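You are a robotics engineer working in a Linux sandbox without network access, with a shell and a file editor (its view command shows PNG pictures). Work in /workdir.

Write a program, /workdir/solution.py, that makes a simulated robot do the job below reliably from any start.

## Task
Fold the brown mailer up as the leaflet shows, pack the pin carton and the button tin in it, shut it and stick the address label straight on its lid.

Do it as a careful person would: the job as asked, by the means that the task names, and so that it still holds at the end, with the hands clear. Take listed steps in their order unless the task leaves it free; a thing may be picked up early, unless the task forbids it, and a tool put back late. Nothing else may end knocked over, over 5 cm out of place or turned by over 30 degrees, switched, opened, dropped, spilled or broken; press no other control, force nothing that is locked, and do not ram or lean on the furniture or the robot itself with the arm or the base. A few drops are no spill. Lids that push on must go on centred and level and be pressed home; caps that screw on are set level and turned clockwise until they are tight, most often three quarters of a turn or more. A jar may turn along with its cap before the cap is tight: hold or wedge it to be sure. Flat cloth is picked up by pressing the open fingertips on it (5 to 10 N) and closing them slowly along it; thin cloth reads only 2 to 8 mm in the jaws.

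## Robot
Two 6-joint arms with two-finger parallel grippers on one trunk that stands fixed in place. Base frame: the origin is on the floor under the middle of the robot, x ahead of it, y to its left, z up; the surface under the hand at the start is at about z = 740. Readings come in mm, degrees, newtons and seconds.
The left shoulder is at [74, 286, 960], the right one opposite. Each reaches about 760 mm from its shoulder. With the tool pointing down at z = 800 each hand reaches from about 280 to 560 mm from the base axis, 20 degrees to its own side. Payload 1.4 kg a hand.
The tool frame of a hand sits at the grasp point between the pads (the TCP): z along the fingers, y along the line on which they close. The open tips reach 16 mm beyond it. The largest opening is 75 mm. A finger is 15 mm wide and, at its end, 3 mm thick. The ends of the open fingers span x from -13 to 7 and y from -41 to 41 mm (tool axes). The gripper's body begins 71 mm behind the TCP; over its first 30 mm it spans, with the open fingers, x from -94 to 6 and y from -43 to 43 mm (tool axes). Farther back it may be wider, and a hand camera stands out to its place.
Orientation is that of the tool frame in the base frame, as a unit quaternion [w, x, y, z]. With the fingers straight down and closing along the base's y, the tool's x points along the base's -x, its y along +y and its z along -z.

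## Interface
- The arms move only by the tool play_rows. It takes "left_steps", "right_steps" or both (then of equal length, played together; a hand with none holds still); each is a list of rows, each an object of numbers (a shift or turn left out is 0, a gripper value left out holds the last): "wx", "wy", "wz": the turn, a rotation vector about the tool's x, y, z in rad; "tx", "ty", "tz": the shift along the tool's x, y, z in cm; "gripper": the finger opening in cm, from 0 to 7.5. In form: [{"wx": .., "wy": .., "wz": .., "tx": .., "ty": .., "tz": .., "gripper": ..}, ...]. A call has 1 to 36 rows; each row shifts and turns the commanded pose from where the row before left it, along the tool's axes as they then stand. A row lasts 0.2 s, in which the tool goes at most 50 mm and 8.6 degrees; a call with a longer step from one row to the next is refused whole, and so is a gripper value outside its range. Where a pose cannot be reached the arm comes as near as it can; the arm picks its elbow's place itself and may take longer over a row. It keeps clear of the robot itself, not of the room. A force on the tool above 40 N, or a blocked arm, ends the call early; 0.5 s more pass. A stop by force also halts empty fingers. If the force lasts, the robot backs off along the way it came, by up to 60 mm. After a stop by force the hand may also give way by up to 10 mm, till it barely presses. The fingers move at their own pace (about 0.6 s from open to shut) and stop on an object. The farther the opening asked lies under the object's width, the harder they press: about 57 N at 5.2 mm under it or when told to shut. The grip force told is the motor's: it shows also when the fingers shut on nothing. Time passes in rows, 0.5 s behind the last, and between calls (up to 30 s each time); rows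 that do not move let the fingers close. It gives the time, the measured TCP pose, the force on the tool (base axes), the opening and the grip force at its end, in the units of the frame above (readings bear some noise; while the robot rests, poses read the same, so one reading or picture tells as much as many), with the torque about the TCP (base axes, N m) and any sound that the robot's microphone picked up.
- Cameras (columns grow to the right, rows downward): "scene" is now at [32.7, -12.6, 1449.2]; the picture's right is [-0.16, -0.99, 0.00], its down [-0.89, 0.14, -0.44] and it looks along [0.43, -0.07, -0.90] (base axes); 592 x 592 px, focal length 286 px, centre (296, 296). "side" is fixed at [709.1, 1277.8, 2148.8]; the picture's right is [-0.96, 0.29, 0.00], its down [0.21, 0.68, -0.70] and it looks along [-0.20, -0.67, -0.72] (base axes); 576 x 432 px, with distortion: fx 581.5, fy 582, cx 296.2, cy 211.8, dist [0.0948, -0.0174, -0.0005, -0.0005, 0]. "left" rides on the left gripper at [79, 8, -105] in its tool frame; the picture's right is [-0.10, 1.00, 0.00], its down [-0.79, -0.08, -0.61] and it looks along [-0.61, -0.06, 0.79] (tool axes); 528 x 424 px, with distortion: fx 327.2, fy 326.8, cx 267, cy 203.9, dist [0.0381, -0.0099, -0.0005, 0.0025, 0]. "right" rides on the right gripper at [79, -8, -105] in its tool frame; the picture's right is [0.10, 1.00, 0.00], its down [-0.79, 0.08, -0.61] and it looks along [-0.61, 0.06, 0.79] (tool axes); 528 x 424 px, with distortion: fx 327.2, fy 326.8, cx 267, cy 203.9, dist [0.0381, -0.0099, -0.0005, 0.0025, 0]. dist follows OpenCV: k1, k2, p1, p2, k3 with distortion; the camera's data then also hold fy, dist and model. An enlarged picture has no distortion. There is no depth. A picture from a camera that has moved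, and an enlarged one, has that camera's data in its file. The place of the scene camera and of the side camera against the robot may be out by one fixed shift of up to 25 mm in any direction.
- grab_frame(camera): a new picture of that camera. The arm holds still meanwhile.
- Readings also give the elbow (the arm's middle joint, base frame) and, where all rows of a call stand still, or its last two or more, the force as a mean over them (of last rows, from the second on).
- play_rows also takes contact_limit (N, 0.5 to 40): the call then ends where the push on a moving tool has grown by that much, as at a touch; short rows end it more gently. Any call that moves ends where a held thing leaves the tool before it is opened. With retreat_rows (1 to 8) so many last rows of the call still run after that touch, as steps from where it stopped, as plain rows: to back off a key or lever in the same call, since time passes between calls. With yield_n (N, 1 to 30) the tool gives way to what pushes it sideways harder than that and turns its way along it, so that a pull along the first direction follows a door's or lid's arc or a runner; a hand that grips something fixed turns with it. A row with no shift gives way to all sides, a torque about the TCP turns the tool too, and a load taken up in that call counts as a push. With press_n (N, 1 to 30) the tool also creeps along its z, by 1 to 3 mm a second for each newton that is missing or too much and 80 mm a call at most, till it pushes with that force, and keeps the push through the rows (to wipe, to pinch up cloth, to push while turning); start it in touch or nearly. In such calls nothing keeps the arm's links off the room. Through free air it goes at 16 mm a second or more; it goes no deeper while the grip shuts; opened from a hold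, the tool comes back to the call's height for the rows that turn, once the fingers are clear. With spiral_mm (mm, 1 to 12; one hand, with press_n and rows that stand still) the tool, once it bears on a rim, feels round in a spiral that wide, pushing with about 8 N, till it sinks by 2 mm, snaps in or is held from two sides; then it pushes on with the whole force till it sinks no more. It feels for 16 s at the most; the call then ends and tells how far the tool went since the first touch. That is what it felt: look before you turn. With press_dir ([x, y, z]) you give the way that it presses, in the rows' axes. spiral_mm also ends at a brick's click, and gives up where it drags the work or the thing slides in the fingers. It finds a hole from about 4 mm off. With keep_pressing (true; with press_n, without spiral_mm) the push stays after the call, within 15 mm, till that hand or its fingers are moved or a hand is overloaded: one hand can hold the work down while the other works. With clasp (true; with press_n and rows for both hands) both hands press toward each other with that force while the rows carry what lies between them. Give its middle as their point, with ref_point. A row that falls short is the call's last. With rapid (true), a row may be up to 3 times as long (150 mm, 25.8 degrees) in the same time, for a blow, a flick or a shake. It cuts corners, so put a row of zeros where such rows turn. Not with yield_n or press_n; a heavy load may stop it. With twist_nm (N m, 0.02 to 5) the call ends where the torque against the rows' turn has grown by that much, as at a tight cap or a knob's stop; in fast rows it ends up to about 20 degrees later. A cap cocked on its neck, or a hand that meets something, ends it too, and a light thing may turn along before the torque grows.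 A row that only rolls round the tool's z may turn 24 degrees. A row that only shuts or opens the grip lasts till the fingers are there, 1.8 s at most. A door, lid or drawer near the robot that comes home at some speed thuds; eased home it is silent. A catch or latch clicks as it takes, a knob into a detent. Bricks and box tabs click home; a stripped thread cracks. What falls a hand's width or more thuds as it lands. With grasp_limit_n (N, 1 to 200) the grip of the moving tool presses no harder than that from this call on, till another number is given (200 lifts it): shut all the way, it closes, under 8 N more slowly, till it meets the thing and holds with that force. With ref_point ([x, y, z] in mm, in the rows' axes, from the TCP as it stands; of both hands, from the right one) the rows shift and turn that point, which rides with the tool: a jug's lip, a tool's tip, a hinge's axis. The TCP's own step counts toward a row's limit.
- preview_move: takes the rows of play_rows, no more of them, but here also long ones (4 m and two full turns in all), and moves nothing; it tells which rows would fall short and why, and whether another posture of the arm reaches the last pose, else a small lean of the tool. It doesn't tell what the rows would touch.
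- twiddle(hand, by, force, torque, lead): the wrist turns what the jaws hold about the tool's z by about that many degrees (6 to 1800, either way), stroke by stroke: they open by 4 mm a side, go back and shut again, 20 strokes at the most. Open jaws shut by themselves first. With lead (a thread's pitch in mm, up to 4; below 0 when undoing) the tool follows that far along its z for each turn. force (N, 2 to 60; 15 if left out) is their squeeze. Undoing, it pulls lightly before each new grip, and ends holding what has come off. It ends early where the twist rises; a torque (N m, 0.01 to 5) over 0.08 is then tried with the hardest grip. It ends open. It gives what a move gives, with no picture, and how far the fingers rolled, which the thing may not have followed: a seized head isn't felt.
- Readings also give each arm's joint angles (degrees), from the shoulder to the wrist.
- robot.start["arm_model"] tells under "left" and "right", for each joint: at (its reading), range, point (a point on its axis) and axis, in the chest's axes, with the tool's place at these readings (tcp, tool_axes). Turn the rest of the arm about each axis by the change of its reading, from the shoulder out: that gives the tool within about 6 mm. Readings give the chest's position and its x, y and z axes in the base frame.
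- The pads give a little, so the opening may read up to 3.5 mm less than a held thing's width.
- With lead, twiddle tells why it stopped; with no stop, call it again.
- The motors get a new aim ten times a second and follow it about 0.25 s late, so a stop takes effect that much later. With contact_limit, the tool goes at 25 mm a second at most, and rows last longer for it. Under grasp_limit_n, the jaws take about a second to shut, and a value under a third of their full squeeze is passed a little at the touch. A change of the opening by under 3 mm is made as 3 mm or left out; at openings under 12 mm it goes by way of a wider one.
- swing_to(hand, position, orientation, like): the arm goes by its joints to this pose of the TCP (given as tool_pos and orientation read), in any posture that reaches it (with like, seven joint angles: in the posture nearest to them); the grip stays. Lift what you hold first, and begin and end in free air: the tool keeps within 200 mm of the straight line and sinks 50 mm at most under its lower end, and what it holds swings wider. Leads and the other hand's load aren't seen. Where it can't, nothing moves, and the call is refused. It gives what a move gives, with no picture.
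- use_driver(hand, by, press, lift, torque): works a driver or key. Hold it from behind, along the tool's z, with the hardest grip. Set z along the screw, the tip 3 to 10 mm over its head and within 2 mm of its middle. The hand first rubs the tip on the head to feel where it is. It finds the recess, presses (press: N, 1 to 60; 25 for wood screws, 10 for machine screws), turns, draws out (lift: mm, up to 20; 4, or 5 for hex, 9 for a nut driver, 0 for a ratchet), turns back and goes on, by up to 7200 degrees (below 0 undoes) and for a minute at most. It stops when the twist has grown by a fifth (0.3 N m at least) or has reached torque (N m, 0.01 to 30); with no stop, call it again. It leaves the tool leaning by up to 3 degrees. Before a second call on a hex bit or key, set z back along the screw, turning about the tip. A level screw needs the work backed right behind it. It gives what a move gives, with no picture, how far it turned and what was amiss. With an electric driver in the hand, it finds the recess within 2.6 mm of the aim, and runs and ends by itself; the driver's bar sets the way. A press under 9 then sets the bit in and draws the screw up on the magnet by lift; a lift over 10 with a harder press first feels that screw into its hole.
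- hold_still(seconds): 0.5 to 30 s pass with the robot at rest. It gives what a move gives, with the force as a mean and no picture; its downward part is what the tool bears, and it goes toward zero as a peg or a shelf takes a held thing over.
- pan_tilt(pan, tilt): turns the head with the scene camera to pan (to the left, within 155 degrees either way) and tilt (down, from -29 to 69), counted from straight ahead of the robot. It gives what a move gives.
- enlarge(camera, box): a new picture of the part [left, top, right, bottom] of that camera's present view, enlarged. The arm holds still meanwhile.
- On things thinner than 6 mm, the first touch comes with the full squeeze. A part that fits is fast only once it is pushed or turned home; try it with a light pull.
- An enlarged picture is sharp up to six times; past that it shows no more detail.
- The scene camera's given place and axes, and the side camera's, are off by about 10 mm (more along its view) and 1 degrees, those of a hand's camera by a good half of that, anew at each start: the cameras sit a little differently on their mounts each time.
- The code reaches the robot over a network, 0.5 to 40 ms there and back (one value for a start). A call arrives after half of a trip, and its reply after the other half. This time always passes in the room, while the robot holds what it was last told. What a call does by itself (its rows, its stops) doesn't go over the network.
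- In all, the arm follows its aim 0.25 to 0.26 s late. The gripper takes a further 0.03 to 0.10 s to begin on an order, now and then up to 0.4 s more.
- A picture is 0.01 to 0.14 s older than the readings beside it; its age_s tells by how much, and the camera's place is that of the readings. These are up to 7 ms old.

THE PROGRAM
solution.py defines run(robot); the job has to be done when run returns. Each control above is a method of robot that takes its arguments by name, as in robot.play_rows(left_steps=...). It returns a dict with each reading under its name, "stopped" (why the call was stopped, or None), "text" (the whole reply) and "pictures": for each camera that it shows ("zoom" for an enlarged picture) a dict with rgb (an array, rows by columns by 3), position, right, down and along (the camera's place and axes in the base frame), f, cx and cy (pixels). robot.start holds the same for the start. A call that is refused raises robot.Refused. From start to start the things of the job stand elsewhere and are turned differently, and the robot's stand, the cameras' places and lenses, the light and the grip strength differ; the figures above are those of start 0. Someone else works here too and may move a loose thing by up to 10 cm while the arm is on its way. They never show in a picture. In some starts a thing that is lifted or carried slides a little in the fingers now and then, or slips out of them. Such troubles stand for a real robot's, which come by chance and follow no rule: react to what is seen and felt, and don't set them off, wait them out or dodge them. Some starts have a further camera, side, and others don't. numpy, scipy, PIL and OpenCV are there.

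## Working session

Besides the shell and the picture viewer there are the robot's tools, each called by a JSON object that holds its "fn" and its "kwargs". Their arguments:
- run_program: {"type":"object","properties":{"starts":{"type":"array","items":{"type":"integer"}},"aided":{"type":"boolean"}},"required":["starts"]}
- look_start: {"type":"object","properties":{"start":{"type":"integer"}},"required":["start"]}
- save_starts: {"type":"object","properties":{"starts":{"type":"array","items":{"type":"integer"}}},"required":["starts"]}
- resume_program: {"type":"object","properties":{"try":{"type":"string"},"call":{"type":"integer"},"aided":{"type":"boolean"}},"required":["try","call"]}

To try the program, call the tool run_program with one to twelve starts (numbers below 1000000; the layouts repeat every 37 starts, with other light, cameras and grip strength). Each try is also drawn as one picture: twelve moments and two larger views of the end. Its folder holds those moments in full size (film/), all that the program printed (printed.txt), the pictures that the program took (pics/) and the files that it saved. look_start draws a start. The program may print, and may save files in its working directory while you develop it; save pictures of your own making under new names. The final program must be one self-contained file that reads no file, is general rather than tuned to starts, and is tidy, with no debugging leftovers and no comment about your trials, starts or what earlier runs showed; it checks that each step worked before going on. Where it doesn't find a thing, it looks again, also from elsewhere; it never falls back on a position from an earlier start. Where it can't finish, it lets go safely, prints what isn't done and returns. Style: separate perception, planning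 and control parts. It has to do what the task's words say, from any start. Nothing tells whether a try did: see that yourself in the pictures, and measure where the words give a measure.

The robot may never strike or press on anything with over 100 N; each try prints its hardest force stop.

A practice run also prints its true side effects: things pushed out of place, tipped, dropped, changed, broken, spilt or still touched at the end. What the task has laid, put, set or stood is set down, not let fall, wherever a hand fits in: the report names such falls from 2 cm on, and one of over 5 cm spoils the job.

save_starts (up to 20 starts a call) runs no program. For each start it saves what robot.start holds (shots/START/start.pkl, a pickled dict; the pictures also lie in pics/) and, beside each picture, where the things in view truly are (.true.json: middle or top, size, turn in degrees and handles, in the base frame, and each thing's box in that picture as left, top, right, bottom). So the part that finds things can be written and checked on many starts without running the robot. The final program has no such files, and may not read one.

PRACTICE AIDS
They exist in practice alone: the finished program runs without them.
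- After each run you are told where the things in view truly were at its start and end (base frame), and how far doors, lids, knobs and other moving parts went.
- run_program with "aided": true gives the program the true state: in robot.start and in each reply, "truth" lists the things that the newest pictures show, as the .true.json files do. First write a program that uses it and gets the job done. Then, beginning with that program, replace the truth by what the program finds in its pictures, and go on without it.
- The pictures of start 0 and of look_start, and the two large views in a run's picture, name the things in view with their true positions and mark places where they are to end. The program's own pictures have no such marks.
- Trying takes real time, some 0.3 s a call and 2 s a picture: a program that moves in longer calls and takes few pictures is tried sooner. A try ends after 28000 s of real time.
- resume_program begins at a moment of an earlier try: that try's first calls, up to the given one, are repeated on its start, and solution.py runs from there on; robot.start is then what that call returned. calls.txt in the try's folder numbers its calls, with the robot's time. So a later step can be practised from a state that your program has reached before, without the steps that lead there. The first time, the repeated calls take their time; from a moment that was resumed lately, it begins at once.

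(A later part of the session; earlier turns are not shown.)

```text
real 3246 cpu 254

start 41: the program ran to its end; ended at 602 s after 221 calls; force stops 0; side effects: none; picture: runs/140_start41/film.png
truly, at the start (base frame, mm): brown mailer middle [403.0, -144.0, 741.0], turned 21.0 degrees; pin carton middle [405.0, 366.0, 748.0], turned 141.0 degrees; brown mailer inside top [401.0, -141.0, 743.0], turned 21.0 degrees; button tin middle [256.0, 284.0, 748.0], turned 147.0 degrees; address label middle [305.0, -378.0, 815.0], turned -91.0 degrees; brown mailer tuck flap middle [317.0, 82.0, 741.0], turned to -0.0 degrees (shut 90.0, open 0.0); brown mailer left outer wall middle [288.0, -188.0, 741.0], turned to -0.0 degrees (shut 90.0, open 0.0); brown mailer left front ear middle [325.0, -261.0, 741.0], turned to -0.0 degrees (shut 90.0, open 0.0); brown mailer lid middle [345.0, 10.0, 741.0], turned to -0.0 degrees (shut 90.0, open 0.0); brown mailer left wall top middle [258.0, -199.0, 741.0], turned to 0.0 degrees (shut 90.0, open 0.0); brown mailer front wall middle [432.0, -222.0, 741.0], turned to 0.0 degrees (shut 90.0, open 0.0); brown mailer left inner wall middle [228.0, -210.0, 741.0], turned to 0.0 degrees (shut 90.0, open 0.0); brown mailer left back ear middle [268.0, -108.0, 741.0], turned to 0.0 degrees (shut 90.0, open 0.0); brown mailer right lid wing middle [441.0, 47.0, 741.0], turned to 0.0 degrees (shut 90.0, open 0.0); label feeder middle [346.0, -378.0, 777.0], turned -91.0 degrees; brown mailer left lid wing middle [248.0, -26.0, 741.0], turned to 0.0 degrees (shut 90.0, open 0.0)
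truly, at the end (base frame, mm): brown mailer middle [403.0, -144.0, 741.0], turned 21.0 degrees; pin carton middle [405.0, 366.0, 748.0], turned 141.0 degrees; brown mailer inside top [401.0, -141.0, 743.0], turned 21.0 degrees; button tin middle [256.0, 284.0, 748.0], turned 147.0 degrees; address label middle [305.0, -378.0, 815.0], turned -91.0 degrees; label feeder middle [346.0, -378.0, 777.0], turned -91.0 degrees; brown mailer left front ear middle [325.0, -261.0, 741.0], turned to -0.0 degrees (shut 90.0, open 0.0); brown mailer left inner wall middle [228.0, -210.0, 741.0], turned to 0.0 degrees (shut 90.0, open 0.0); brown mailer left wall top middle [258.0, -199.0, 741.0], turned to 0.0 degrees (shut 90.0, open 0.0); brown mailer left outer wall middle [288.0, -188.0, 741.0], turned to -0.0 degrees (shut 90.0, open 0.0); brown mailer front wall middle [432.0, -222.0, 741.0], turned to 0.0 degrees (shut 90.0, open 0.0); brown mailer left back ear middle [268.0, -108.0, 741.0], turned to 0.0 degrees (shut 90.0, open 0.0); brown mailer tuck flap middle [317.0, 82.0, 741.0], turned to -0.0 degrees (shut 90.0, open 0.0)
truly, parts that move: brown mailer tuck flap turns from 90 (shut) to 0 (open) degrees: -0 at the start, -0 to -0 on the way, -0 at the end; brown mailer left outer wall turns from 90 (shut) to 0 (open) degrees: -0 at the start, -0 to -0 on the way, -0 at the end; brown mailer left front ear turns from 90 (shut) to 0 (open) degrees: -0 at the start, -0 to -0 on the way, -0 at the end; brown mailer lid turns from 90 (shut) to 0 (open) degrees: -0 at the start, -0 to -0 on the way, -0 at the end; brown mailer left wall top turns from 90 (shut) to 0 (open) degrees: 0 at the start, 0 to 0 on the way, 0 at the end; brown mailer front wall turns from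 90 (shut) to 0 (open) degrees: 0 at the start, 0 to 0 on the way, 0 at the end; brown mailer left inner wall turns from 90 (shut) to 0 (open) degrees: 0 at the start, 0 to 0 on the way, 0 at the end; brown mailer left back ear turns from 90 (shut) to 0 (open) degrees: 0 at the start, 0 to 0 on the way, 0 at the end
TROUBLE 189 the mailer cannot be made out
TROUBLE 219 the mailer cannot be made out
Stopped: the mailer cannot be made out. Not done: finding the things, laying the mailer out, raising the front and back walls, turning the ears in, closing the sides, packing the button tin, packing the pin carton, folding the right wing, folding the tuck flap, folding the left wing, shutting the lid, sticking the label on, seeing that the lid stays shut.
END   label [-175. -183.   74.] -112 carton [185. 475.   7.] 120 on tin [ 16. 452.   7.] 126
real 890 cpu 203

start 45: the program ran to its end; ended at 2291 s after 895 calls; force stops 0; side effects: none; picture: runs/140_start45/film.png
truly, at the start (base frame, mm): brown mailer middle [378.0, -25.0, 741.0], turned 83.0 degrees; pin carton middle [532.0, 255.0, 748.0], turned -174.0 degrees; brown mailer inside top [374.0, -25.0, 743.0], turned 83.0 degrees; button tin middle [278.0, 304.0, 748.0], turned 156.0 degrees; address label middle [226.0, -337.0, 815.0], turned -67.0 degrees; brown mailer left back ear middle [284.0, -129.0, 741.0], turned to 0.0 degrees (shut 90.0, open 0.0); brown mailer left outer wall middle [364.0, -147.0, 741.0], turned to -0.0 degrees (shut 90.0, open 0.0); brown mailer left wall top middle [361.0, -179.0, 741.0], turned to 0.0 degrees (shut 90.0, open 0.0); brown mailer right inner wall middle [399.0, 160.0, 741.0], turned to 0.0 degrees (shut 90.0, open 0.0); brown mailer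 left inner wall middle [357.0, -211.0, 741.0], turned to 0.0 degrees (shut 90.0, open 0.0); brown mailer right wall top middle [396.0, 128.0, 741.0], turned to 0.0 degrees (shut 90.0, open 0.0); brown mailer back wall middle [296.0, -16.0, 741.0], turned to -0.0 degrees (shut 90.0, open 0.0); brown mailer left lid wing middle [203.0, -109.0, 741.0], turned to 0.0 degrees (shut 90.0, open 0.0); brown mailer right back ear middle [310.0, 97.0, 741.0], turned to 0.0 degrees (shut 90.0, open 0.0); brown mailer right outer wall middle [392.0, 96.0, 741.0], turned to -0.0 degrees (shut 90.0, open 0.0); brown mailer left front ear middle [446.0, -148.0, 741.0], turned to -0.0 degrees (shut 90.0, open 0.0)
truly, at the end (base frame, mm): brown mailer middle [446.0, -19.0, 741.0], turned -90.0 degrees; pin carton middle [447.0, 11.0, 751.0], turned 180.0 degrees; brown mailer inside top [450.0, -19.0, 743.0], turned -90.0 degrees; button tin middle [445.0, -55.0, 751.0], turned 179.0 degrees; address label middle [226.0, -337.0, 815.0], turned -67.0 degrees; label feeder middle [263.0, -322.0, 777.0], turned -67.0 degrees; brown mailer right wall top middle [446.0, -109.0, 800.0], turned to 81.7 degrees (shut 90.0, open 0.0); brown mailer right front ear middle [416.0, -109.0, 769.0], turned to 89.5 degrees (shut 90.0, open 0.0); brown mailer right outer wall middle [446.0, -112.0, 771.0], turned to 89.6 degrees (shut 90.0, open 0.0); brown mailer right inner wall middle [446.0, -105.0, 772.0], turned to 97.5 degrees (shut 90.0, open 0.0)
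truly, parts that move: brown mailer left back ear turns from 90 (shut) to 0 (open) degrees: 0 at the start, -53.3 to 147.5 on the way, 89.5 at the end; brown mailer left outer wall turns from 90 (shut) to 0 (open) degrees: -0 at the start, -0.5 to 90.4 on the way, 89.6 at the end; brown mailer left wall top turns from 90 (shut) to 0 (open) degrees: 0 at the start, -0.2 to 98.9 on the way, 82.7 at the end; brown mailer right inner wall turns from 90 (shut) to 0 (open) degrees: 0 at the start, 0 to 106.1 on the way, 97.5 at the end; brown mailer left inner wall turns from 90 (shut) to 0 (open) degrees: 0 at the start, 0 to 109.1 on the way, 96.5 at the end; brown mailer right wall top turns from 90 (shut) to 0 (open) degrees: 0 at the start, -0.4 to 98.1 on the way, 81.7 at the end; brown mailer back wall turns from 90 (shut) to 0 (open) degrees: -0 at the start, -0 to 155 on the way, 91.1 at the end; brown mailer left lid wing turns from 90 (shut) to 0 (open) degrees: 0 at the start, -0.6 to 172 on the way, 102.1 at the end
TROUBLE 881 the label is out of reach
TROUBLE 893 the label is out of reach
Stopped: the label is out of reach. Not done: sticking the label on, seeing that the lid stays shut.
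END front=89 back=91 lid=91 tuck=88 oR=90 tR=82 iR=98 beR=90 feR=90 wR=102 oL=90 tL=83 iL=96 beL=90 feL=90 wL=102  label [ 318. -220.   74.] 23 carton [-30.   1.  10.] -90 on tin [36. -1. 10.] -91
real 3421 cpu 301

start 53: the program ran to its end; ended at 2825 s after 1018 calls; force stops 2, the hardest at 45 N; side effects: pc box right dust is still touched; pc box left side is still touched; pc box left inner is still touched; picture: runs/140_start53/film.png
truly, at the start (base frame, mm): brown mailer middle [389.0, 70.0, 741.0], turned 115.0 degrees; pin carton middle [324.0, 528.0, 748.0], turned -52.0 degrees; brown mailer inside top [385.0, 69.0, 743.0], turned 115.0 degrees; button tin middle [280.0, 412.0, 748.0], turned 4.0 degrees; address label middle [281.0, -242.0, 815.0], turned -76.0 degrees; label feeder middle [320.0, -233.0, 777.0], turned -76.0 degrees; brown mailer right inner wall middle [309.0, 239.0, 741.0], turned to 0.0 degrees (shut 90.0, open 0.0); brown mailer right wall top middle [322.0, 210.0, 741.0], turned to 0.0 degrees (shut 90.0, open 0.0); brown mailer right outer wall middle [336.0, 181.0, 741.0], turned to -0.0 degrees (shut 90.0, open 0.0); brown mailer right front ear middle [414.0, 208.0, 741.0], turned to -0.0 degrees (shut 90.0, open 0.0); brown mailer right back ear middle [266.0, 138.0, 741.0], turned to 0.0 degrees (shut 90.0, open 0.0); brown mailer left lid wing middle [283.0, -94.0, 741.0], turned to 0.0 degrees (shut 90.0, open 0.0); brown mailer right lid wing middle [195.0, 93.0, 741.0], turned to 0.0 degrees (shut 90.0, open 0.0); brown mailer left back ear middle [363.0, -67.0, 741.0], turned to 0.0 degrees (shut 90.0, open 0.0); brown mailer left inner wall middle [468.0, -99.0, 741.0], turned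 to 0.0 degrees (shut 90.0, open 0.0); brown mailer front wall middle [463.0, 106.0, 741.0], turned to 0.0 degrees (shut 90.0, open 0.0)
truly, at the end (base frame, mm): brown mailer middle [440.0, 4.0, 741.0], turned -89.0 degrees; pin carton middle [439.0, 36.0, 751.0], turned -180.0 degrees; brown mailer inside top [444.0, 5.0, 743.0], turned -89.0 degrees; button tin middle [437.0, -31.0, 751.0], turned 1.0 degrees; address label middle [281.0, -242.0, 815.0], turned -76.0 degrees; brown mailer left wall top middle [439.0, 94.0, 800.0], turned to 82.5 degrees (shut 90.0, open 0.0); brown mailer left front ear middle [408.0, 94.0, 769.0], turned to 89.9 degrees (shut 90.0, open 0.0); brown mailer right lid wing middle [484.0, -93.0, 853.0], turned to 41.3 degrees (shut 90.0, open 0.0); brown mailer left inner wall middle [439.0, 91.0, 772.0], turned to 98.0 degrees (shut 90.0, open 0.0); brown mailer left outer wall middle [439.0, 98.0, 771.0], turned to 90.4 degrees (shut 90.0, open 0.0); brown mailer left back ear middle [469.0, 95.0, 769.0], turned to 89.9 degrees (shut 90.0, open 0.0); brown mailer right wall top middle [441.0, -86.0, 800.0], turned to 81.8 degrees (shut 90.0, open 0.0); brown mailer right back ear middle [472.0, -85.0, 769.0], turned to 89.5 degrees (shut 90.0, open 0.0); brown mailer front wall middle [386.0, 4.0, 770.0], turned to 89.4 degrees (shut 90.0, open 0.0); brown mailer right outer wall middle [441.0, -89.0, 771.0], turned to 89.6 degrees (shut 90.0, open 0.0); brown mailer right inner wall middle [441.0, -82.0, 772.0], turned to 97.4 degrees (shut 90.0, open 0.0)
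truly, parts that move: brown mailer right inner wall turns from 90 (shut) to 0 (open) degrees: 0 at the start, 0 to 105.8 on the way, 97.4 at the end; brown mailer right wall top turns from 90 (shut) to 0 (open) degrees: 0 at the start, -0.1 to 99.2 on the way, 81.8 at the end; brown mailer right outer wall turns from 90 (shut) to 0 (open) degrees: -0 at the start, -0 to 90.4 on the way, 89.6 at the end; brown mailer right front ear turns from 90 (shut) to 0 (open) degrees: -0 at the start, -0.8 to 139.3 on the way, 89.5 at the end; brown mailer right back ear turns from 90 (shut) to 0 (open) degrees: 0 at the start, -64.9 to 143 on the way, 89.5 at the end; brown mailer left lid wing turns from 90 (shut) to 0 (open) degrees: 0 at the start, -0.1 to 0.1 on the way, -0.1 at the end; brown mailer right lid wing turns from 90 (shut) to 0 (open) degrees: 0 at the start, -0.2 to 41.3 on the way, 41.3 at the end; brown mailer left back ear turns from 90 (shut) to 0 (open) degrees: 0 at the start, -64.9 to 149.8 on the way, 89.9 at the end
options)
           ~~~~~~~~~^^^^^^^^^^^^^^^^^^^^^^^^^^^^^^^^^^^^^^^^^^^^^^^^^^^^^^^^^^
  File "solution.py", line 2170, in play
    self.read(self.robot.play_rows(**rows, **options))
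              ~~~~~~~~~~~~~~~~~~~~^^^^^^^^^^^^^^^^^^^
  File "solution.py", line 2953, in f
    if time.time()-T0>CAP: raise TimeoutError('cap')
                           ^^^^^^^^^^^^^^^^^^^^^^^^^
TimeoutError: cap

real 3900 cpu 785

start 59: the program ran to its end; ended at 2383 s after 931 calls; force stops 0; side effects: none; picture: runs/140_start59/film.png
truly, at the start (base frame, mm): brown mailer middle [540.0, 83.0, 741.0], turned 138.0 degrees; pin carton middle [472.0, 346.0, 748.0], turned -148.0 degrees; brown mailer inside top [538.0, 80.0, 743.0], turned 138.0 degrees; button tin middle [323.0, 369.0, 748.0], turned 91.0 degrees; address label middle [370.0, -276.0, 815.0], turned -76.0 degrees; brown mailer right lid wing middle [353.0, 29.0, 741.0], turned to 0.0 degrees (shut 90.0, open 0.0); brown mailer tuck flap middle [379.0, -98.0, 741.0], turned to -0.0 degrees (shut 90.0, open 0.0); brown mailer lid middle [431.0, -40.0, 741.0], turned to -0.0 degrees (shut 90.0, open 0.0); brown mailer right back ear middle [401.0, 98.0, 741.0], turned to 0.0 degrees (shut 90.0, open 0.0); brown mailer right inner wall middle [401.0, 207.0, 741.0], turned to 0.0 degrees (shut 90.0, open 0.0); brown mailer back wall middle [485.0, 21.0, 741.0], turned to -0.0 degrees (shut 90.0, open 0.0); brown mailer right wall top middle [425.0, 186.0, 741.0], turned to 0.0 degrees (shut 90.0, open 0.0); brown mailer right outer wall middle [449.0, 165.0, 741.0], turned to -0.0 degrees (shut 90.0, open 0.0); brown mailer left lid wing middle [507.0, -109.0, 741.0], turned to 0.0 degrees (shut 90.0, open 0.0); label feeder middle [409.0, -266.0, 777.0], turned -76.0 degrees; brown mailer right front ear middle [510.0, 220.0, 741.0], turned to -0.0 degrees (shut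 90.0, open 0.0)
truly, at the end (base frame, mm): brown mailer middle [437.0, -20.0, 741.0], turned -90.0 degrees; pin carton middle [440.0, 8.0, 751.0], turned 179.0 degrees; brown mailer inside top [441.0, -20.0, 743.0], turned -90.0 degrees; button tin middle [440.0, -58.0, 751.0], turned -1.0 degrees; address label middle [442.0, -40.0, 799.0], turned -90.0 degrees; label feeder middle [409.0, -266.0, 777.0], turned -76.0 degrees; brown mailer right wall top middle [436.0, -111.0, 800.0], turned to 81.1 degrees (shut 90.0, open 0.0); brown mailer right front ear middle [405.0, -110.0, 769.0], turned to 89.5 degrees (shut 90.0, open 0.0); brown mailer right outer wall middle [436.0, -114.0, 771.0], turned to 89.6 degrees (shut 90.0, open 0.0); brown mailer right inner wall middle [436.0, -107.0, 772.0], turned to 98.1 degrees (shut 90.0, open 0.0); brown mailer right lid wing middle [437.0, -98.0, 777.0], turned to 102.8 degrees (shut 90.0, open 0.0)
truly, parts that move: brown mailer right lid wing turns from 90 (shut) to 0 (open) degrees: 0 at the start, -0.9 to 172 on the way, 102.8 at the end; brown mailer tuck flap turns from 90 (shut) to 0 (open) degrees: -0 at the start, -1.4 to 115.9 on the way, 88 at the end; brown mailer lid turns from 90 (shut) to 0 (open) degrees: -0 at the start, -5.3 to 91.5 on the way, 91.5 at the end; brown mailer right back ear turns from 90 (shut) to 0 (open) degrees: 0 at the start, -60.5 to 146.5 on the way, 89.5 at the end; brown mailer right inner wall turns from 90 (shut) to 0 (open) degrees: 0 at the start, 0 to 110.6 on the way, 98.1 at the end; brown mailer back wall turns from 90 (shut) to 0 (open) degrees: -0 at the start, -0 to 157.3 on the way, 91 at the end; brown mailer right wall top turns from 90 (shut) to 0 (open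) degrees: 0 at the start, 0 to 99.1 on the way, 81.1 at the end; brown mailer right outer wall turns from 90 (shut) to 0 (open) degrees: -0 at the start, -0.4 to 90.4 on the way, 89.6 at the end
END front=89 back=91 lid=92 tuck=88 oR=90 tR=81 iR=98 beR=90 feR=90 wR=103 oL=90 tL=81 iL=98 beL=90 feL=90 wL=102  label [20.  5. 58.] 0 carton [-28.   3.  10.] -91 on tin [38.  3. 10.] 89
real 3513 cpu 257

start 71: the program ran to its end; ended at 2285 s after 921 calls; force stops 0; side effects: none; picture: runs/140_start71/film.png
truly, at the start (base frame, mm): brown mailer middle [308.0, -73.0, 741.0], turned -82.0 degrees; pin carton middle [420.0, 236.0, 748.0], turned 50.0 degrees; brown mailer inside top [312.0, -73.0, 743.0], turned -82.0 degrees; button tin middle [359.0, 361.0, 748.0], turned 101.0 degrees; address label middle [313.0, -379.0, 815.0], turned -120.0 degrees; brown mailer right outer wall middle [325.0, -195.0, 741.0], turned to -0.0 degrees (shut 90.0, open 0.0); brown mailer right front ear middle [242.0, -197.0, 741.0], turned to -0.0 degrees (shut 90.0, open 0.0); brown mailer right wall top middle [329.0, -227.0, 741.0], turned to 0.0 degrees (shut 90.0, open 0.0); brown mailer left inner wall middle [284.0, 112.0, 741.0], turned to 0.0 degrees (shut 90.0, open 0.0); brown mailer front wall middle [226.0, -84.0, 741.0], turned to 0.0 degrees (shut 90.0, open 0.0); brown mailer left wall top middle [288.0, 80.0, 741.0], turned to 0.0 degrees (shut 90.0, open 0.0); brown mailer right back ear middle [404.0, -175.0, 741.0], turned to 0.0 degrees (shut 90.0, open 0.0); brown mailer right inner wall middle [333.0, -258.0, 741.0], turned to 0.0 degrees (shut 90.0, open 0.0); brown mailer back wall middle [391.0, -62.0, 741.0], turned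 to -0.0 degrees (shut 90.0, open 0.0); brown mailer left outer wall middle [292.0, 48.0, 741.0], turned to -0.0 degrees (shut 90.0, open 0.0); brown mailer left back ear middle [374.0, 50.0, 741.0], turned to 0.0 degrees (shut 90.0, open 0.0)
truly, at the end (base frame, mm): brown mailer middle [424.0, -22.0, 741.0], turned -91.0 degrees; pin carton middle [424.0, 11.0, 751.0], turned -1.0 degrees; brown mailer inside top [428.0, -22.0, 743.0], turned -91.0 degrees; button tin middle [423.0, -58.0, 751.0], turned 179.0 degrees; address label middle [427.0, -44.0, 799.0], turned -91.0 degrees; label feeder middle [348.0, -399.0, 777.0], turned -120.0 degrees; brown mailer right wall top middle [421.0, -112.0, 800.0], turned to 81.8 degrees (shut 90.0, open 0.0); brown mailer right front ear middle [391.0, -112.0, 769.0], turned to 89.5 degrees (shut 90.0, open 0.0); brown mailer right outer wall middle [421.0, -116.0, 771.0], turned to 89.6 degrees (shut 90.0, open 0.0); brown mailer right inner wall middle [422.0, -109.0, 772.0], turned to 97.4 degrees (shut 90.0, open 0.0); brown mailer right lid wing middle [423.0, -100.0, 776.0], turned to 101.9 degrees (shut 90.0, open 0.0)
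truly, parts that move: brown mailer right outer wall turns from 90 (shut) to 0 (open) degrees: -0 at the start, -0.1 to 90.4 on the way, 89.6 at the end; brown mailer right front ear turns from 90 (shut) to 0 (open) degrees: -0 at the start, -0.4 to 141.9 on the way, 89.5 at the end; brown mailer right wall top turns from 90 (shut) to 0 (open) degrees: 0 at the start, -0.1 to 99.1 on the way, 81.8 at the end; brown mailer left inner wall turns from 90 (shut) to 0 (open) degrees: 0 at the start, 0 to 110 on the way, 95.6 at the end; brown mailer front wall turns from 90 (shut) to 0 (open) degrees: 0 at the start, 0 to 134.5 on the way, 89.4 at the end; brown mailer left wall top turns from 90 (shut) to 0 (open) degrees: 0 at the start, -0.3 to 98.9 on the way, 83.7 at the end; brown mailer right back ear turns from 90 (shut) to 0 (open) degrees: 0 at the start, -53.3 to 141.4 on the way, 89.5 at the end; brown mailer right inner wall turns from 90 (shut) to 0 (open) degrees: 0 at the start, 0 to 106.5 on the way, 97.4 at the end
END front=89 back=91 lid=92 tuck=88 oR=90 tR=82 iR=97 beR=90 feR=90 wR=102 oL=90 tL=84 iL=96 beL=90 feL=90 wL=102  label [22.  3. 58.] 0 carton [-33.  -1.  10.] 90 on tin [36. -0. 10.] -90
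real 3415 cpu 257

start 68: the program ran to its end; ended at 2733 s after 1109 calls; force stops 0; side effects: none; picture: runs/140_start68/film.png
truly, at the start (base frame, mm): brown mailer middle [471.0, -44.0, 741.0], turned -19.0 degrees; pin carton middle [448.0, 346.0, 748.0], turned -122.0 degrees; brown mailer inside top [472.0, -40.0, 743.0], turned -19.0 degrees; button tin middle [352.0, 228.0, 748.0], turned -165.0 degrees; address label middle [350.0, -209.0, 815.0], turned -125.0 degrees; label feeder middle [383.0, -232.0, 777.0], turned -125.0 degrees; brown mailer left front ear middle [337.0, -84.0, 741.0], turned to -0.0 degrees (shut 90.0, open 0.0); brown mailer left outer wall middle [355.0, -4.0, 741.0], turned to -0.0 degrees (shut 90.0, open 0.0); brown mailer left wall top middle [324.0, 6.0, 741.0], turned to 0.0 degrees (shut 90.0, open 0.0); brown mailer front wall middle [444.0, -122.0, 741.0], turned to 0.0 degrees (shut 90.0, open 0.0); brown mailer left back ear middle [389.0, 70.0, 741.0], turned to 0.0 degrees (shut 90.0, open 0.0); brown mailer left inner wall middle [294.0, 16.0, 741.0], turned to 0.0 degrees (shut 90.0, open 0.0); brown mailer left lid wing middle [426.0, 146.0, 741.0], turned to 0.0 degrees (shut 90.0, open 0.0); brown mailer lid middle [523.0, 112.0, 741.0], turned to -0.0 degrees (shut 90.0, open 0.0); brown mailer back wall middle [497.0, 35.0, 741.0], turned to -0.0 degrees (shut 90.0, open 0.0); brown mailer right front ear middle [552.0, -157.0, 741.0], turned to -0.0 degrees (shut 90.0, open 0.0)
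truly, at the end (base frame, mm): brown mailer middle [442.0, -30.0, 741.0], turned -89.0 degrees; pin carton middle [444.0, 0.0, 751.0], turned -180.0 degrees; brown mailer inside top [446.0, -30.0, 743.0], turned -89.0 degrees; button tin middle [442.0, -65.0, 751.0], turned -179.0 degrees; address label middle [445.0, -44.0, 799.0], turned -89.0 degrees; label feeder middle [383.0, -232.0, 777.0], turned -125.0 degrees; brown mailer right wall top middle [444.0, -120.0, 800.0], turned to 81.3 degrees (shut 90.0, open 0.0); brown mailer right front ear middle [413.0, -121.0, 769.0], turned to 89.5 degrees (shut 90.0, open 0.0); brown mailer right outer wall middle [444.0, -124.0, 771.0], turned to 89.6 degrees (shut 90.0, open 0.0); brown mailer right inner wall middle [444.0, -117.0, 772.0], turned to 97.9 degrees (shut 90.0, open 0.0); brown mailer right lid wing middle [445.0, -108.0, 776.0], turned to 102.0 degrees (shut 90.0, open 0.0)
truly, parts that move: brown mailer left front ear turns from 90 (shut) to 0 (open) degrees: -0 at the start, -11 to 140.5 on the way, 89.5 at the end; brown mailer left outer wall turns from 90 (shut) to 0 (open) degrees: -0 at the start, -0 to 90.4 on the way, 89.6 at the end; brown mailer left wall top turns from 90 (shut) to 0 (open) degrees: 0 at the start, 0 to 98.5 on the way, 79.6 at the end; brown mailer front wall turns from 90 (shut) to 0 (open) degrees: 0 at the start, 0 to 141.7 on the way, 89.4 at the end; brown mailer left back ear turns from 90 (shut) to 0 (open) degrees: 0 at the start, -60.8 to 147.2 on the way, 89.5 at the end; brown mailer left inner wall turns from 90 (shut) to 0 (open) degrees: 0 at the start, 0 to 110 on the way, 99.6 at the end; brown mailer left lid wing turns from 90 (shut) to 0 (open) degrees: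 0 at the start, -0.4 to 172 on the way, 102.1 at the end; brown mailer lid turns from 90 (shut) to 0 (open) degrees: -0 at the start, -4.2 to 91.5 on the way, 91.5 at the end
END front=89 back=91 lid=92 tuck=88 oR=90 tR=81 iR=98 beR=90 feR=90 wR=102 oL=90 tL=80 iL=100 beL=90 feL=90 wL=102  label [14.  3. 58.] 0 carton [-30.   3.  10.] -91 on tin [35. -1. 10.] -90
real 3823 cpu 308

start 37: the program ran to its end; ended at 2760 s after 1090 calls; force stops 0; side effects: none; picture: runs/140_start37/film.png
truly, at the start (base frame, mm): brown mailer middle [450.0, -156.0, 741.0], turned 57.0 degrees; pin carton middle [350.0, 340.0, 748.0], turned 53.0 degrees; brown mailer inside top [446.0, -154.0, 743.0], turned 57.0 degrees; button tin middle [272.0, 108.0, 748.0], turned 127.0 degrees; address label middle [279.0, -444.0, 815.0], turned -59.0 degrees; brown mailer tuck flap middle [246.0, -25.0, 741.0], turned to -0.0 degrees (shut 90.0, open 0.0); brown mailer right lid wing middle [367.0, 20.0, 741.0], turned to 0.0 degrees (shut 90.0, open 0.0); brown mailer lid middle [312.0, -67.0, 741.0], turned to -0.0 degrees (shut 90.0, open 0.0); brown mailer right back ear middle [443.0, -17.0, 741.0], turned to 0.0 degrees (shut 90.0, open 0.0); brown mailer back wall middle [380.0, -111.0, 741.0], turned to -0.0 degrees (shut 90.0, open 0.0); brown mailer left back ear middle [320.0, -207.0, 741.0], turned to 0.0 degrees (shut 90.0, open 0.0); brown mailer left lid wing middle [255.0, -153.0, 741.0], turned to 0.0 degrees (shut 90.0, open 0.0); brown mailer left outer wall middle [383.0, -259.0, 741.0], turned to -0.0 degrees (shut 90.0, open 0.0); brown mailer left wall top middle [366.0, -286.0, 741.0], turned to 0.0 degrees (shut 90.0, open 0.0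); brown mailer left inner wall middle [348.0, -313.0, 741.0], turned to 0.0 degrees (shut 90.0, open 0.0); label feeder middle [314.0, -424.0, 777.0], turned -59.0 degrees
truly, at the end (base frame, mm): brown mailer middle [415.0, -20.0, 741.0], turned -92.0 degrees; pin carton middle [417.0, 7.0, 751.0], turned -3.0 degrees; brown mailer inside top [419.0, -20.0, 743.0], turned -92.0 degrees; button tin middle [413.0, -54.0, 751.0], turned -2.0 degrees; address label middle [279.0, -444.0, 815.0], turned -59.0 degrees; label feeder middle [314.0, -424.0, 777.0], turned -59.0 degrees; brown mailer right wall top middle [412.0, -110.0, 800.0], turned to 81.7 degrees (shut 90.0, open 0.0); brown mailer right front ear middle [381.0, -109.0, 769.0], turned to 89.5 degrees (shut 90.0, open 0.0); brown mailer right outer wall middle [411.0, -114.0, 771.0], turned to 89.6 degrees (shut 90.0, open 0.0); brown mailer right inner wall middle [412.0, -107.0, 772.0], turned to 97.6 degrees (shut 90.0, open 0.0); brown mailer right lid wing middle [413.0, -98.0, 776.0], turned to 102.4 degrees (shut 90.0, open 0.0); brown mailer right back ear middle [441.0, -111.0, 769.0], turned to 89.5 degrees (shut 90.0, open 0.0); brown mailer left wall top middle [418.0, 70.0, 800.0], turned to 82.4 degrees (shut 90.0, open 0.0)
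truly, parts that move: brown mailer tuck flap turns from 90 (shut) to 0 (open) degrees: -0 at the start, -0.1 to 115.9 on the way, 88 at the end; brown mailer right lid wing turns from 90 (shut) to 0 (open) degrees: 0 at the start, 0 to 172 on the way, 102.4 at the end; brown mailer lid turns from 90 (shut) to 0 (open) degrees: -0 at the start, -3.1 to 91.5 on the way, 91.5 at the end; brown mailer right back ear turns from 90 (shut) to 0 (open) degrees: 0 at the start, -49.8 to 145.9 on the way, 89.5 at the end; brown mailer back wall turns from 90 (shut) to 0 (open) degrees: -0 at the start, -0.1 to 154.1 on the way, 91 at the end; brown mailer left back ear turns from 90 (shut) to 0 (open) degrees: 0 at the start, -49.8 to 143.5 on the way, 89.5 at the end; brown mailer left lid wing turns from 90 (shut) to 0 (open) degrees: 0 at the start, -0.9 to 172 on the way, 103 at the end; brown mailer left outer wall turns from 90 (shut) to 0 (open) degrees: -0 at the start, -0.9 to 90.4 on the way, 89.6 at the end
TROUBLE 975 there is no room on the table for sticking the label on
TROUBLE 1088 there is no room on the table for sticking the label on
Stopped: there is no room on the table for sticking the label on. Not done: sticking the label on, seeing that the lid stays shut.
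END front=89 back=91 lid=92 tuck=88 oR=90 tR=82 iR=98 beR=90 feR=90 wR=102 oL=90 tL=82 iL=97 beL=90 feL=90 wL=103  label [ 428. -121.   74.] 33 carton [-27.   1.  10.] 89 on tin [34. -1. 10.] 90
real 3860 cpu 407

start 38: the program ran to its end; ended at 2605 s after 1009 calls; force stops 4, the hardest at 48 N; side effects: pc label is still touched; picture: runs/140_start38/film.png
truly, at the start (base frame, mm): brown mailer middle [483.0, -1.0, 741.0], turned 78.0 degrees; pin carton middle [509.0, 314.0, 748.0], turned -84.0 degrees; brown mailer inside top [479.0, 0.0, 743.0], turned 78.0 degrees; button tin middle [382.0, 321.0, 748.0], turned 32.0 degrees; address label middle [576.0, -236.0, 815.0], turned -57.0 degrees; brown mailer left lid wing middle [300.0, -67.0, 741.0], turned to 0.0 degrees (shut 90.0, open 0.0); brown mailer left back ear middle [380.0, -95.0, 741.0], turned to 0.0 degrees (shut 90.0, open 0.0); brown mailer right lid wing middle [343.0, 135.0, 741.0], turned to 0.0 degrees (shut 90.0, open 0.0); brown mailer lid middle [322.0, 34.0, 741.0], turned to -0.0 degrees (shut 90.0, open 0.0); brown mailer left wall top middle [451.0, -152.0, 741.0], turned to 0.0 degrees (shut 90.0, open 0.0); brown mailer left outer wall middle [458.0, -120.0, 741.0], turned to -0.0 degrees (shut 90.0, open 0.0); brown mailer left inner wall middle [444.0, -183.0, 741.0], turned to 0.0 degrees (shut 90.0, open 0.0); brown mailer right back ear middle [427.0, 128.0, 741.0], turned to 0.0 degrees (shut 90.0, open 0.0); brown mailer back wall middle [402.0, 17.0, 741.0], turned to -0.0 degrees (shut 90.0, open 0.0); brown mailer tuck flap middle [246.0, 50.0, 741.0], turned to -0.0 degrees (shut 90.0, open 0.0); brown mailer right inner wall middle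 [522.0, 182.0, 741.0], turned to 0.0 degrees (shut 90.0, open 0.0)
truly, at the end (base frame, mm): brown mailer middle [372.0, -7.0, 741.0], turned -90.0 degrees; pin carton middle [376.0, 24.0, 751.0], turned 0.0 degrees; brown mailer inside top [376.0, -7.0, 743.0], turned -90.0 degrees; button tin middle [372.0, -44.0, 751.0], turned -1.0 degrees; address label middle [577.0, -236.0, 820.0], turned -57.0 degrees; label feeder middle [611.0, -214.0, 777.0], turned -57.0 degrees; brown mailer right back ear middle [402.0, -98.0, 769.0], turned to 89.5 degrees (shut 90.0, open 0.0); brown mailer right wall top middle [372.0, -98.0, 800.0], turned to 82.5 degrees (shut 90.0, open 0.0); brown mailer right outer wall middle [372.0, -101.0, 771.0], turned to 89.6 degrees (shut 90.0, open 0.0); brown mailer right inner wall middle [372.0, -94.0, 772.0], turned to 96.8 degrees (shut 90.0, open 0.0); brown mailer right lid wing middle [373.0, -85.0, 777.0], turned to 102.0 degrees (shut 90.0, open 0.0); brown mailer left wall top middle [372.0, 83.0, 800.0], turned to 89.5 degrees (shut 90.0, open 0.0); brown mailer right front ear middle [341.0, -98.0, 769.0], turned to 89.5 degrees (shut 90.0, open 0.0); brown mailer left front ear middle [342.0, 83.0, 769.0], turned to 89.5 degrees (shut 90.0, open 0.0); brown mailer back wall middle [426.0, -7.0, 771.0], turned to 91.2 degrees (shut 90.0, open 0.0); brown mailer left outer wall middle [372.0, 86.0, 771.0], turned to 89.5 degrees (shut 90.0, open 0.0)
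truly, parts that move: brown mailer left lid wing turns from 90 (shut) to 0 (open) degrees: 0 at the start, -0.1 to 172 on the way, 102 at the end; brown mailer left back ear turns from 90 (shut) to 0 (open) degrees: 0 at the start, -48.4 to 150.3 on the way, 89.5 at the end; brown mailer right lid wing turns from 90 (shut) to 0 (open) degrees: 0 at the start, -1.8 to 172 on the way, 102 at the end; brown mailer lid turns from 90 (shut) to 0 (open) degrees: -0 at the start, -2.8 to 91.2 on the way, 91.2 at the end; brown mailer left wall top turns from 90 (shut) to 0 (open) degrees: 0 at the start, -0.3 to 98.7 on the way, 89.5 at the end; brown mailer left outer wall turns from 90 (shut) to 0 (open) degrees: -0 at the start, -0.1 to 90.4 on the way, 89.5 at the end; brown mailer left inner wall turns from 90 (shut) to 0 (open) degrees: 0 at the start, 0 to 110.1 on the way, 89.8 at the end; brown mailer right back ear turns from 90 (shut) to 0 (open) degrees: 0 at the start, -48.4 to 147.9 on the way, 89.5 at the end
options)
           ~~~~~~~~~^^^^^^^^^^^^^^^^^^^^^^^^^^^^^^^^^^^^^^^^^^^^^^^^^^^^^^^^^^
  File "solution.py", line 2170, in play
    self.read(self.robot.play_rows(**rows, **options))
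              ~~~~~~~~~~~~~~~~~~~~^^^^^^^^^^^^^^^^^^^
  File "solution.py", line 2953, in f
    if time.time()-T0>CAP: raise TimeoutError('cap')
                           ^^^^^^^^^^^^^^^^^^^^^^^^^
TimeoutError: cap

real 3903 cpu 378

start 40: the program ran to its end; ended at 2151 s after 831 calls; force stops 1, the hardest at 40 N; side effects: none; picture: runs/140_start40/film.png
truly, at the start (base frame, mm): brown mailer middle [434.0, 44.0, 741.0], turned -141.0 degrees; pin carton middle [678.0, 244.0, 748.0], turned 179.0 degrees; brown mailer inside top [437.0, 41.0, 743.0], turned -141.0 degrees; button tin middle [474.0, 254.0, 748.0], turned -91.0 degrees; address label middle [384.0, -452.0, 815.0], turned -70.0 degrees; brown mailer right inner wall middle [289.0, -73.0, 741.0], turned to -0.0 degrees (shut 90.0, open 0.0); brown mailer right wall top middle [314.0, -53.0, 741.0], turned to -0.0 degrees (shut 90.0, open 0.0); brown mailer right outer wall middle [339.0, -32.0, 741.0], turned to -0.0 degrees (shut 90.0, open 0.0); brown mailer right back ear middle [397.0, -90.0, 741.0], turned to 0.0 degrees (shut 90.0, open 0.0); brown mailer front wall middle [382.0, 109.0, 741.0], turned to 0.0 degrees (shut 90.0, open 0.0); brown mailer right front ear middle [295.0, 37.0, 741.0], turned to -0.0 degrees (shut 90.0, open 0.0); brown mailer left front ear middle [472.0, 179.0, 741.0], turned to -0.0 degrees (shut 90.0, open 0.0); brown mailer right lid wing middle [457.0, -149.0, 741.0], turned to 0.0 degrees (shut 90.0, open 0.0); brown mailer back wall middle [486.0, -20.0, 741.0], turned to -0.0 degrees (shut 90.0, open 0.0); brown mailer left outer wall middle [530.0, 121.0, 741.0], turned to -0.0 degrees (shut 90.0, open 0.0); brown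 mailer lid middle [537.0, -84.0, 741.0], turned to -0.0 degrees (shut 90.0, open 0.0)
truly, at the end (base frame, mm): brown mailer middle [383.0, -17.0, 741.0], turned -94.0 degrees; pin carton middle [384.0, 15.0, 751.0], turned 176.0 degrees; brown mailer inside top [387.0, -17.0, 743.0], turned -94.0 degrees; button tin middle [380.0, -51.0, 751.0], turned -4.0 degrees; address label middle [385.0, -36.0, 799.0], turned -95.0 degrees; label feeder middle [422.0, -438.0, 777.0], turned -70.0 degrees; brown mailer right wall top middle [377.0, -107.0, 800.0], turned to 82.7 degrees (shut 90.0, open 0.0); brown mailer right front ear middle [347.0, -105.0, 769.0], turned to 89.5 degrees (shut 90.0, open 0.0); brown mailer right outer wall middle [377.0, -111.0, 771.0], turned to 89.6 degrees (shut 90.0, open 0.0); brown mailer right inner wall middle [377.0, -103.0, 772.0], turned to 96.5 degrees (shut 90.0, open 0.0); brown mailer right lid wing middle [379.0, -95.0, 776.0], turned to 102.1 degrees (shut 90.0, open 0.0); brown mailer right back ear middle [407.0, -109.0, 769.0], turned to 89.5 degrees (shut 90.0, open 0.0); brown mailer left wall top middle [388.0, 73.0, 800.0], turned to 84.2 degrees (shut 90.0, open 0.0); brown mailer left front ear middle [358.0, 75.0, 769.0], turned to 89.5 degrees (shut 90.0, open 0.0)
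truly, parts that move: brown mailer right inner wall turns from 90 (shut) to 0 (open) degrees: -0 at the start, -0.1 to 106 on the way, 96.5 at the end; brown mailer right wall top turns from 90 (shut) to 0 (open) degrees: -0 at the start, -0 to 99.1 on the way, 82.7 at the end; brown mailer right outer wall turns from 90 (shut) to 0 (open) degrees: -0 at the start, -0.3 to 90.4 on the way, 89.6 at the end; brown mailer right back ear turns from 90 (shut) to 0 (open) degrees: 0 at the start, -64.6 to 147.3 on the way, 89.5 at the end; brown mailer front wall turns from 90 (shut) to 0 (open) degrees: 0 at the start, 0 to 134.5 on the way, 89.4 at the end; brown mailer right front ear turns from 90 (shut) to 0 (open) degrees: -0 at the start, -0.4 to 146.6 on the way, 89.5 at the end; brown mailer left front ear turns from 90 (shut) to 0 (open) degrees: -0 at the start, -0.4 to 143.1 on the way, 89.5 at the end; brown mailer right lid wing turns from 90 (shut) to 0 (open) degrees: 0 at the start, 0 to 172 on the way, 102.1 at the end
END front=89 back=91 lid=92 tuck=88 oR=90 tR=83 iR=96 beR=90 feR=90 wR=102 oL=90 tL=84 iL=95 beL=90 feL=90 wL=102  label [19.  3. 58.] -1 carton [-32.  -1.  10.] -90 on tin [34. -1. 10.] 90
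real 3241 cpu 230
```

```bash
cd /workdir; sed -n '/^class Lookout/,$p' src/g_hands.py; grep -vE '^[0-9]+ t=' runs/140_start41/trace.txt | head -20 | cut -c1-200
```

```text
class Lookout:
    """Brings the cameras to where they see something, and keeps the world up to date."""

    def __init__(self, hands):
        self.eyes, self.hands, self.planner, self.world, self.arms = hands.eyes, hands, hands.planner, hands.world, hands.arms
        self.seen = None  # the mailer at the last look

    def watch(self, aside=0):
        """Put both hands where their cameras overlook the mailer."""
        goals = {arm: self.planner.vantage(arm, aside) for arm in self.arms}
        for arm in sorted(goals, key=lambda arm: -apart(arm.balls(goals[arm], 75), self.planner.other(arm).standing)[0]):
            self.hands.go(arm, goals[arm])

    def overviews(self):
        """Views of the table, first from the fixed cameras and then from the hands as they go over it."""
        for camera in self.eyes.fixed:
            yield self.eyes.view(camera, rectangle(700, 1400) + [500, 0, TABLE])
        for (x, y), arm in product(((430, 330), (430, 80), (300, 480), (560, 400)), self.arms):
            self.hands.go(arm, self.planner.looks_down(arm, np.array([x, y * arm.side, TABLE]), (400, 460))[0])
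            yield self.eyes.view(arm.hand)

    def find_blank(self):
        found = []
        for view in self.overviews():
            found.append(locate([view], Mailer([410, 40, 0]), 270, 180))
            mailer, share = max(found, key=lambda each: each[1])
            if share > (0.6 if len(found) < 5 else 0.35):
                return mailer
        raise Trouble("the mailer is not to be seen")

    def sight_blank(self, camera, within):
        """A camera's frame against the flat mailer, with its covariance."""
        mailer = self.world.mailer
        view = self.eyes.view(camera, widened(mailer.corners, within) if camera in self.eyes.fixed else None)
        view.T = mailer.base @ inverse(locate([view], mailer, within, 0)[0].base) @ view.T
        spread = camera_by_blank(view, mailer)
        return inverse(mailer.base) @ view.T, spread

    def blank_in_scene(self):
        """The flat mailer as the scene camera sees it."""
        view = self.eyes.view("scene", widened(self.world.mailer.corners, 130))
        return locate([view], self.world.mailer, 130, 0)[0]

    def calibrate(self):
        """Measure the errors of the arms and of the cameras, with the flat mailer as the target, which has to lie still."""
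        world = self.world
        for _ in range(3):
            self.watch()
            world.mailer = self.find_blank()
            self.hands.park(self.arms[1])
            before = self.blank_in_scene()
            self.measure_arms()
            if self.blank_in_scene().offset(before) < 12:
                break
        for name in self.eyes.fixed:
            self.eyes.fixed[name] = world.mailer.base @ self.sight_blank(name, 60)[0]
        self.seen = world.mailer

    def measure_arms(self):
        world, sightings = self.world, []
        for arm in self.arms:
            for count, q in enumerate(self.planner.round_trip(arm, apply(world.mailer.base, 50 * EY), 12)):
                self.hands.travel(arm, q)
                camera, spread = self.sight_blank(arm.hand, 90 if count < 4 else 45)
                if spread is not None:
                    sightings.append(Sighting(arm, arm.q, arm.way, camera, spread))
                    if count in (0, 3):
                        world.mailer = calibrate(self.arms, sightings, world.mailer)
            self.hands.park(arm)
        world.mailer = calibrate(self.arms, sightings, world.mailer)

    def survey(self):
        """Find the table's edge and all that stands on it."""
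        views = list(islice(self.overviews(), len(self.eyes.fixed) + 2))
        self.world.edge = find_table_edge(views)
        self.world.things["leaflet"] = find_leaflet(views) or self.world.things["leaflet"]
        self.find_label()
        for name in ITEMS:
            self.find_item(name)

    def spot(self, view, name, near, within):
        view.hide(self.world.things["leaflet"])
        return find_thing(view, name, near, within)

    def find(self, name, z, last, tolerance):
        """Frame of a thing, which is looked for from close by: where it was last seen, then wherever it seems to be."""
        def guesses():
            if last is not None:
                yield np.r_[last[:2, 3], z]
            for view in self.overviews():
                T, error = self.spot(view, name, [420, 0, z], 680)
                if error < 18:
                    yield T[:3, 3]

        for near in guesses():
            arm = min(self.arms, key=lambda arm: norm(arm.shoulder - near))
            for q in self.planner.looks_down(arm, near, (240, 290)):
                self.hands.go(arm, q)
                view = self.eyes.view(arm.hand, widened(near[None], 130))
                T, error = self.spot(view, name, near, 150)
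                if error < tolerance:
                    fitted, share = fit_thing([view], name, T, [0, 0, 3, 5, 5, 0])
                    if share > 0.6:
                        return fitted if name in ITEMS else T
        raise Trouble(f"the {name} is not to be seen")

    def find_item(self, name):
        world, last = self.world, self.world.things.get(name)
        packed = last is not None and world.mailer.holds(last)
        T = self.find(name, TABLE + ITEM_HEIGHT / 2 + CARD * packed, last and last.T, 16)
        world.things[name] = Prism(T, rectangle(*ITEMS[name]), ITEM_HEIGHT)

    def find_label(self):
        world = self.world
        world.label = self.find("label", TABLE + FEEDER_HEIGHT, world.label, 5)
        world.things["feeder"] = Prism(world.label @ frame([0, 28, -FEEDER_HEIGHT / 2]), rectangle(120, 143), FEEDER_HEIGHT)

    def still_at(self, arm, name, T):
        """Whether a hand that has come near a thing sees it where it was."""
        seen, share = fit_thing([self.eyes.view(arm.hand, widened(T[None, :3, 3], 110))], name, T, [0, 0, 8, 15, 15, 0])
        far, angle = gap(T, seen)
        return share > 0.6 and far < (9 if name in ITEMS else 16) and angle < 9

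    def grip_on(self, arm, name, grip):
        """The tool's frame against the item that it holds, which may have slid between the fingers."""
        view, T = self.eyes.view(arm.hand), arm.pose @ inverse(grip)
        away = np.sign((T - view.T)[:3, 3] @ T[:3, 0])  # the far half of its top mirrors the room
        view.hide(Prism(T @ frame(40 * away * EX), rectangle(90, 70), ITEM_HEIGHT))
        seen, share = fit_thing([view], name, T, [0, 1.5, 0, 8, 1, 2])
        return inverse(seen) @ arm.pose if share > 0.6 else grip

    def label_in(self, arm, grip):
        """Frame of the label that a hand holds over the mailer, or None if it is not there."""
        world, T = self.world, arm.pose @ inverse(peeled(0, 0, *grip))
        points = widened(np.vstack([world.mailer.corners, T[:3, 3]]), 40)
        views = [self.eyes.view(camera, points) for camera in self.eyes.lenses if camera != arm.hand]
        box = fit_shape(views, world.mailer, {}, (4, 3, 2))
        T, share = fit_thing(views, "label", T, [6, 3, 6, 8, 8, 5])
        return world.mailer.base @ inverse(box.base) @ T if share > 0.6 else None

    def label_on_lid(self):
        """Frame of the label against its place on the lid, or None if it is not seen there."""
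        seat = self.world.mailer.base @ label_seat(self.world.mailer)
        views = [self.eyes.view(camera, widened(seat[None, :3, 3], 110)) for camera in self.eyes.lenses]
        T, share = fit_thing(views, "label", seat, [0, 0, 8, 15, 15, 2])
        return inverse(seat) @ T if share > 0.6 and gap(seat, T)[0] < 60 else None

    def look(self):
        """See where the mailer is and how it is folded; if it is not made out, look again from elsewhere."""
        world, around, best = self.world, 60, (0.6, None)
        for aside in (0, 20, -25, 35, 0):
            self.watch(aside)
            views = [self.eyes.view(camera, widened(world.mailer.corners, around)) for camera in self.eyes.lenses]
            mailer, share = track(views, self.seen, world.mailer)
            if share > 0.75 and mailer.offset(world.mailer) < 70 and around == 60:
                best = share, mailer
                break
            if share > 0.6:
                best, world.mailer, around = max(best, (share, mailer), key=lambda each: each[0]), world.mailer.but(mailer.place), 60
            else:
                world.mailer, around = locate(views, world.mailer, 240, 180)[0], 220 if around == 60 else 60
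        if best[1] is None:
            raise Trouble("the mailer cannot be made out")
        self.seen = world.mailer = best[1]
cal [ 400.  -250.5 -102. ] [ 403. -144.   21.] 252
   fit label 70 d [-0.8 -0.3  0. ] [0.  0.  1.1] q=0.99 err [-237.2  262.3    0. ] -56.6 tilt 0
    address label err [-237.9  262.8] -57.7 at [257. -41. 815.]
   fit pin carton 76 d [ 0.5 -0.7  0. ] [ 0.   0.  -0.3] q=0.87 err [-120.3  983.     0.5] -59.8 tilt 0
    pin carton err [-120.3  983. ] -59.8 at [ 827. -530.  748.]
   fit button tin 82 d [-0.5  1.1  0. ] [0.  0.  0.3] q=0.85 err [-273.3  818.2    0.5] -59.4 tilt 0
    button tin err [-273.3  818.2] -59.4 at [ 839. -360.  748.]
TROUBLE the mailer cannot be made out
TROUBLE the mailer cannot be made out
```

```bash
cd /workdir && for s in 45 37 38; do echo "== $s"; awk '/^#.*lid=9/{f=1} f' runs/140_start$s/trace.txt | grep -vE '^[0-9]+ t=' | cut -c1-150 | head -24; done
```

```text
== 45
#875 t=2260  lid=91 tuck=88   
   fit label 301 d [ -3.1 177.1  -0.9] [-0.   0.  12.8] q=0.46 err [-121.6  483.3   -9.3] -10.5 tilt 0
   fit label 305 d [0.5 0.4 0. ] [ 0.   0.  -0.2] q=0.98 err [ 0.1 -4.9  0. ] -1.3 tilt 0
    address label err [-0.5 -5.3] -1.1 at [ 230. -342.  815.]
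TROUBLE the label is out of reach
#887 t=2274     
   fit label 310 d [ -9.5 176.6  -0.6] [-0.   0.   9.6] q=0.36 err [-127.8  485.4   -8.4] -13.7 tilt 0
   fit label 314 d [0.2 0.6 0. ] [ 0.  0. -0.] q=0.98 err [-0.2 -4.6  0. ] -0.9 tilt 0
    address label err [-0.4 -5.2] -0.8 at [ 230. -342.  815.]
TROUBLE the label is out of reach
== 37
#868 t=2240  lid=91 tuck=88   
   fit label 290 d [-47.6 172.3  -0.1] [ -0.   -0.  -13.8] q=0.32 err [-203.3  472.1   -8. ] -50.8 tilt 0
   fit label 294 d [ 1.7 -0.6  0. ] [ 0.   0.  -0.9] q=0.99 err [ 2.1 -3.2  0. ] -1.6 tilt 0
    address label err [ 0.4 -2.6] -0.7 at [ 281. -442.  815.]
  slide to [410. -20. -80.]
  do l z=[ 0.4  0.  -0.9] at=[  0.   0. 132.] n=9 
#885 t=2274 [414. -14. -91.] wL=103   
  slide to [410. -20. -80.]
  do l z=[ 0.4  0.  -0.9] at=[  0.   0. 132.] n=8 
#895 t=2299  wL=103   
  slide to [410. -20. -80.]
  do l z=[ 0.4  0.  -0.9] at=[  0.   0. 132.] n=8 
#905 t=2323  wL=103   
  slide to [410. -20. -80.]
  do l z=[ 0.4  0.  -0.9] at=[  0.   0. 132.] n=8 
#915 t=2346  wL=103   
  slide to [410. -20. -80.]
  do l z=[ 0.4  0.  -0.9] at=[  0.   0. 132.] n=8 
#925 t=2370  wL=103   
  slide to [410. -20. -80.]
  do l z=[ 0.4  0.  -0.9] at=[  0.   0. 132.] n=8 
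#935 t=2394 [412. -16. -91.] wL=103   
  slide to [410. -20. -80.]
  do l z=[ 0.4  0.  -0.9] at=[  0.   0. 132.] n=8 
== 38
#998 t=2584  lid=91 tuck=88 tL=90 iL=90  ERR tL=-8 iL=8 
   fit label 357 d [  2.6 194.8  -0.1] [ 0. -0. -1.] q=0.50 err [-176.9  102.6   -7.7] -34.1 tilt 0
   fit label 361 d [ 0.1 -0.1  0. ] [0. 0. 0.] q=0.99 err [ 2.6 -3.2  0. ] -0.1 tilt 0
    address label err [ 2.5 -3.1] -0.1 at [ 575. -229.  815.]
  do r z=[-0.5  0.7 -0.5] at=[275. 136. 106.] n=8 
   fit label 362 d [-2.1 -0.5  0. ] [0.  0.  0.3] q=0.98 err [ 0.4 -3.6  0. ] 0.2 tilt 0
```

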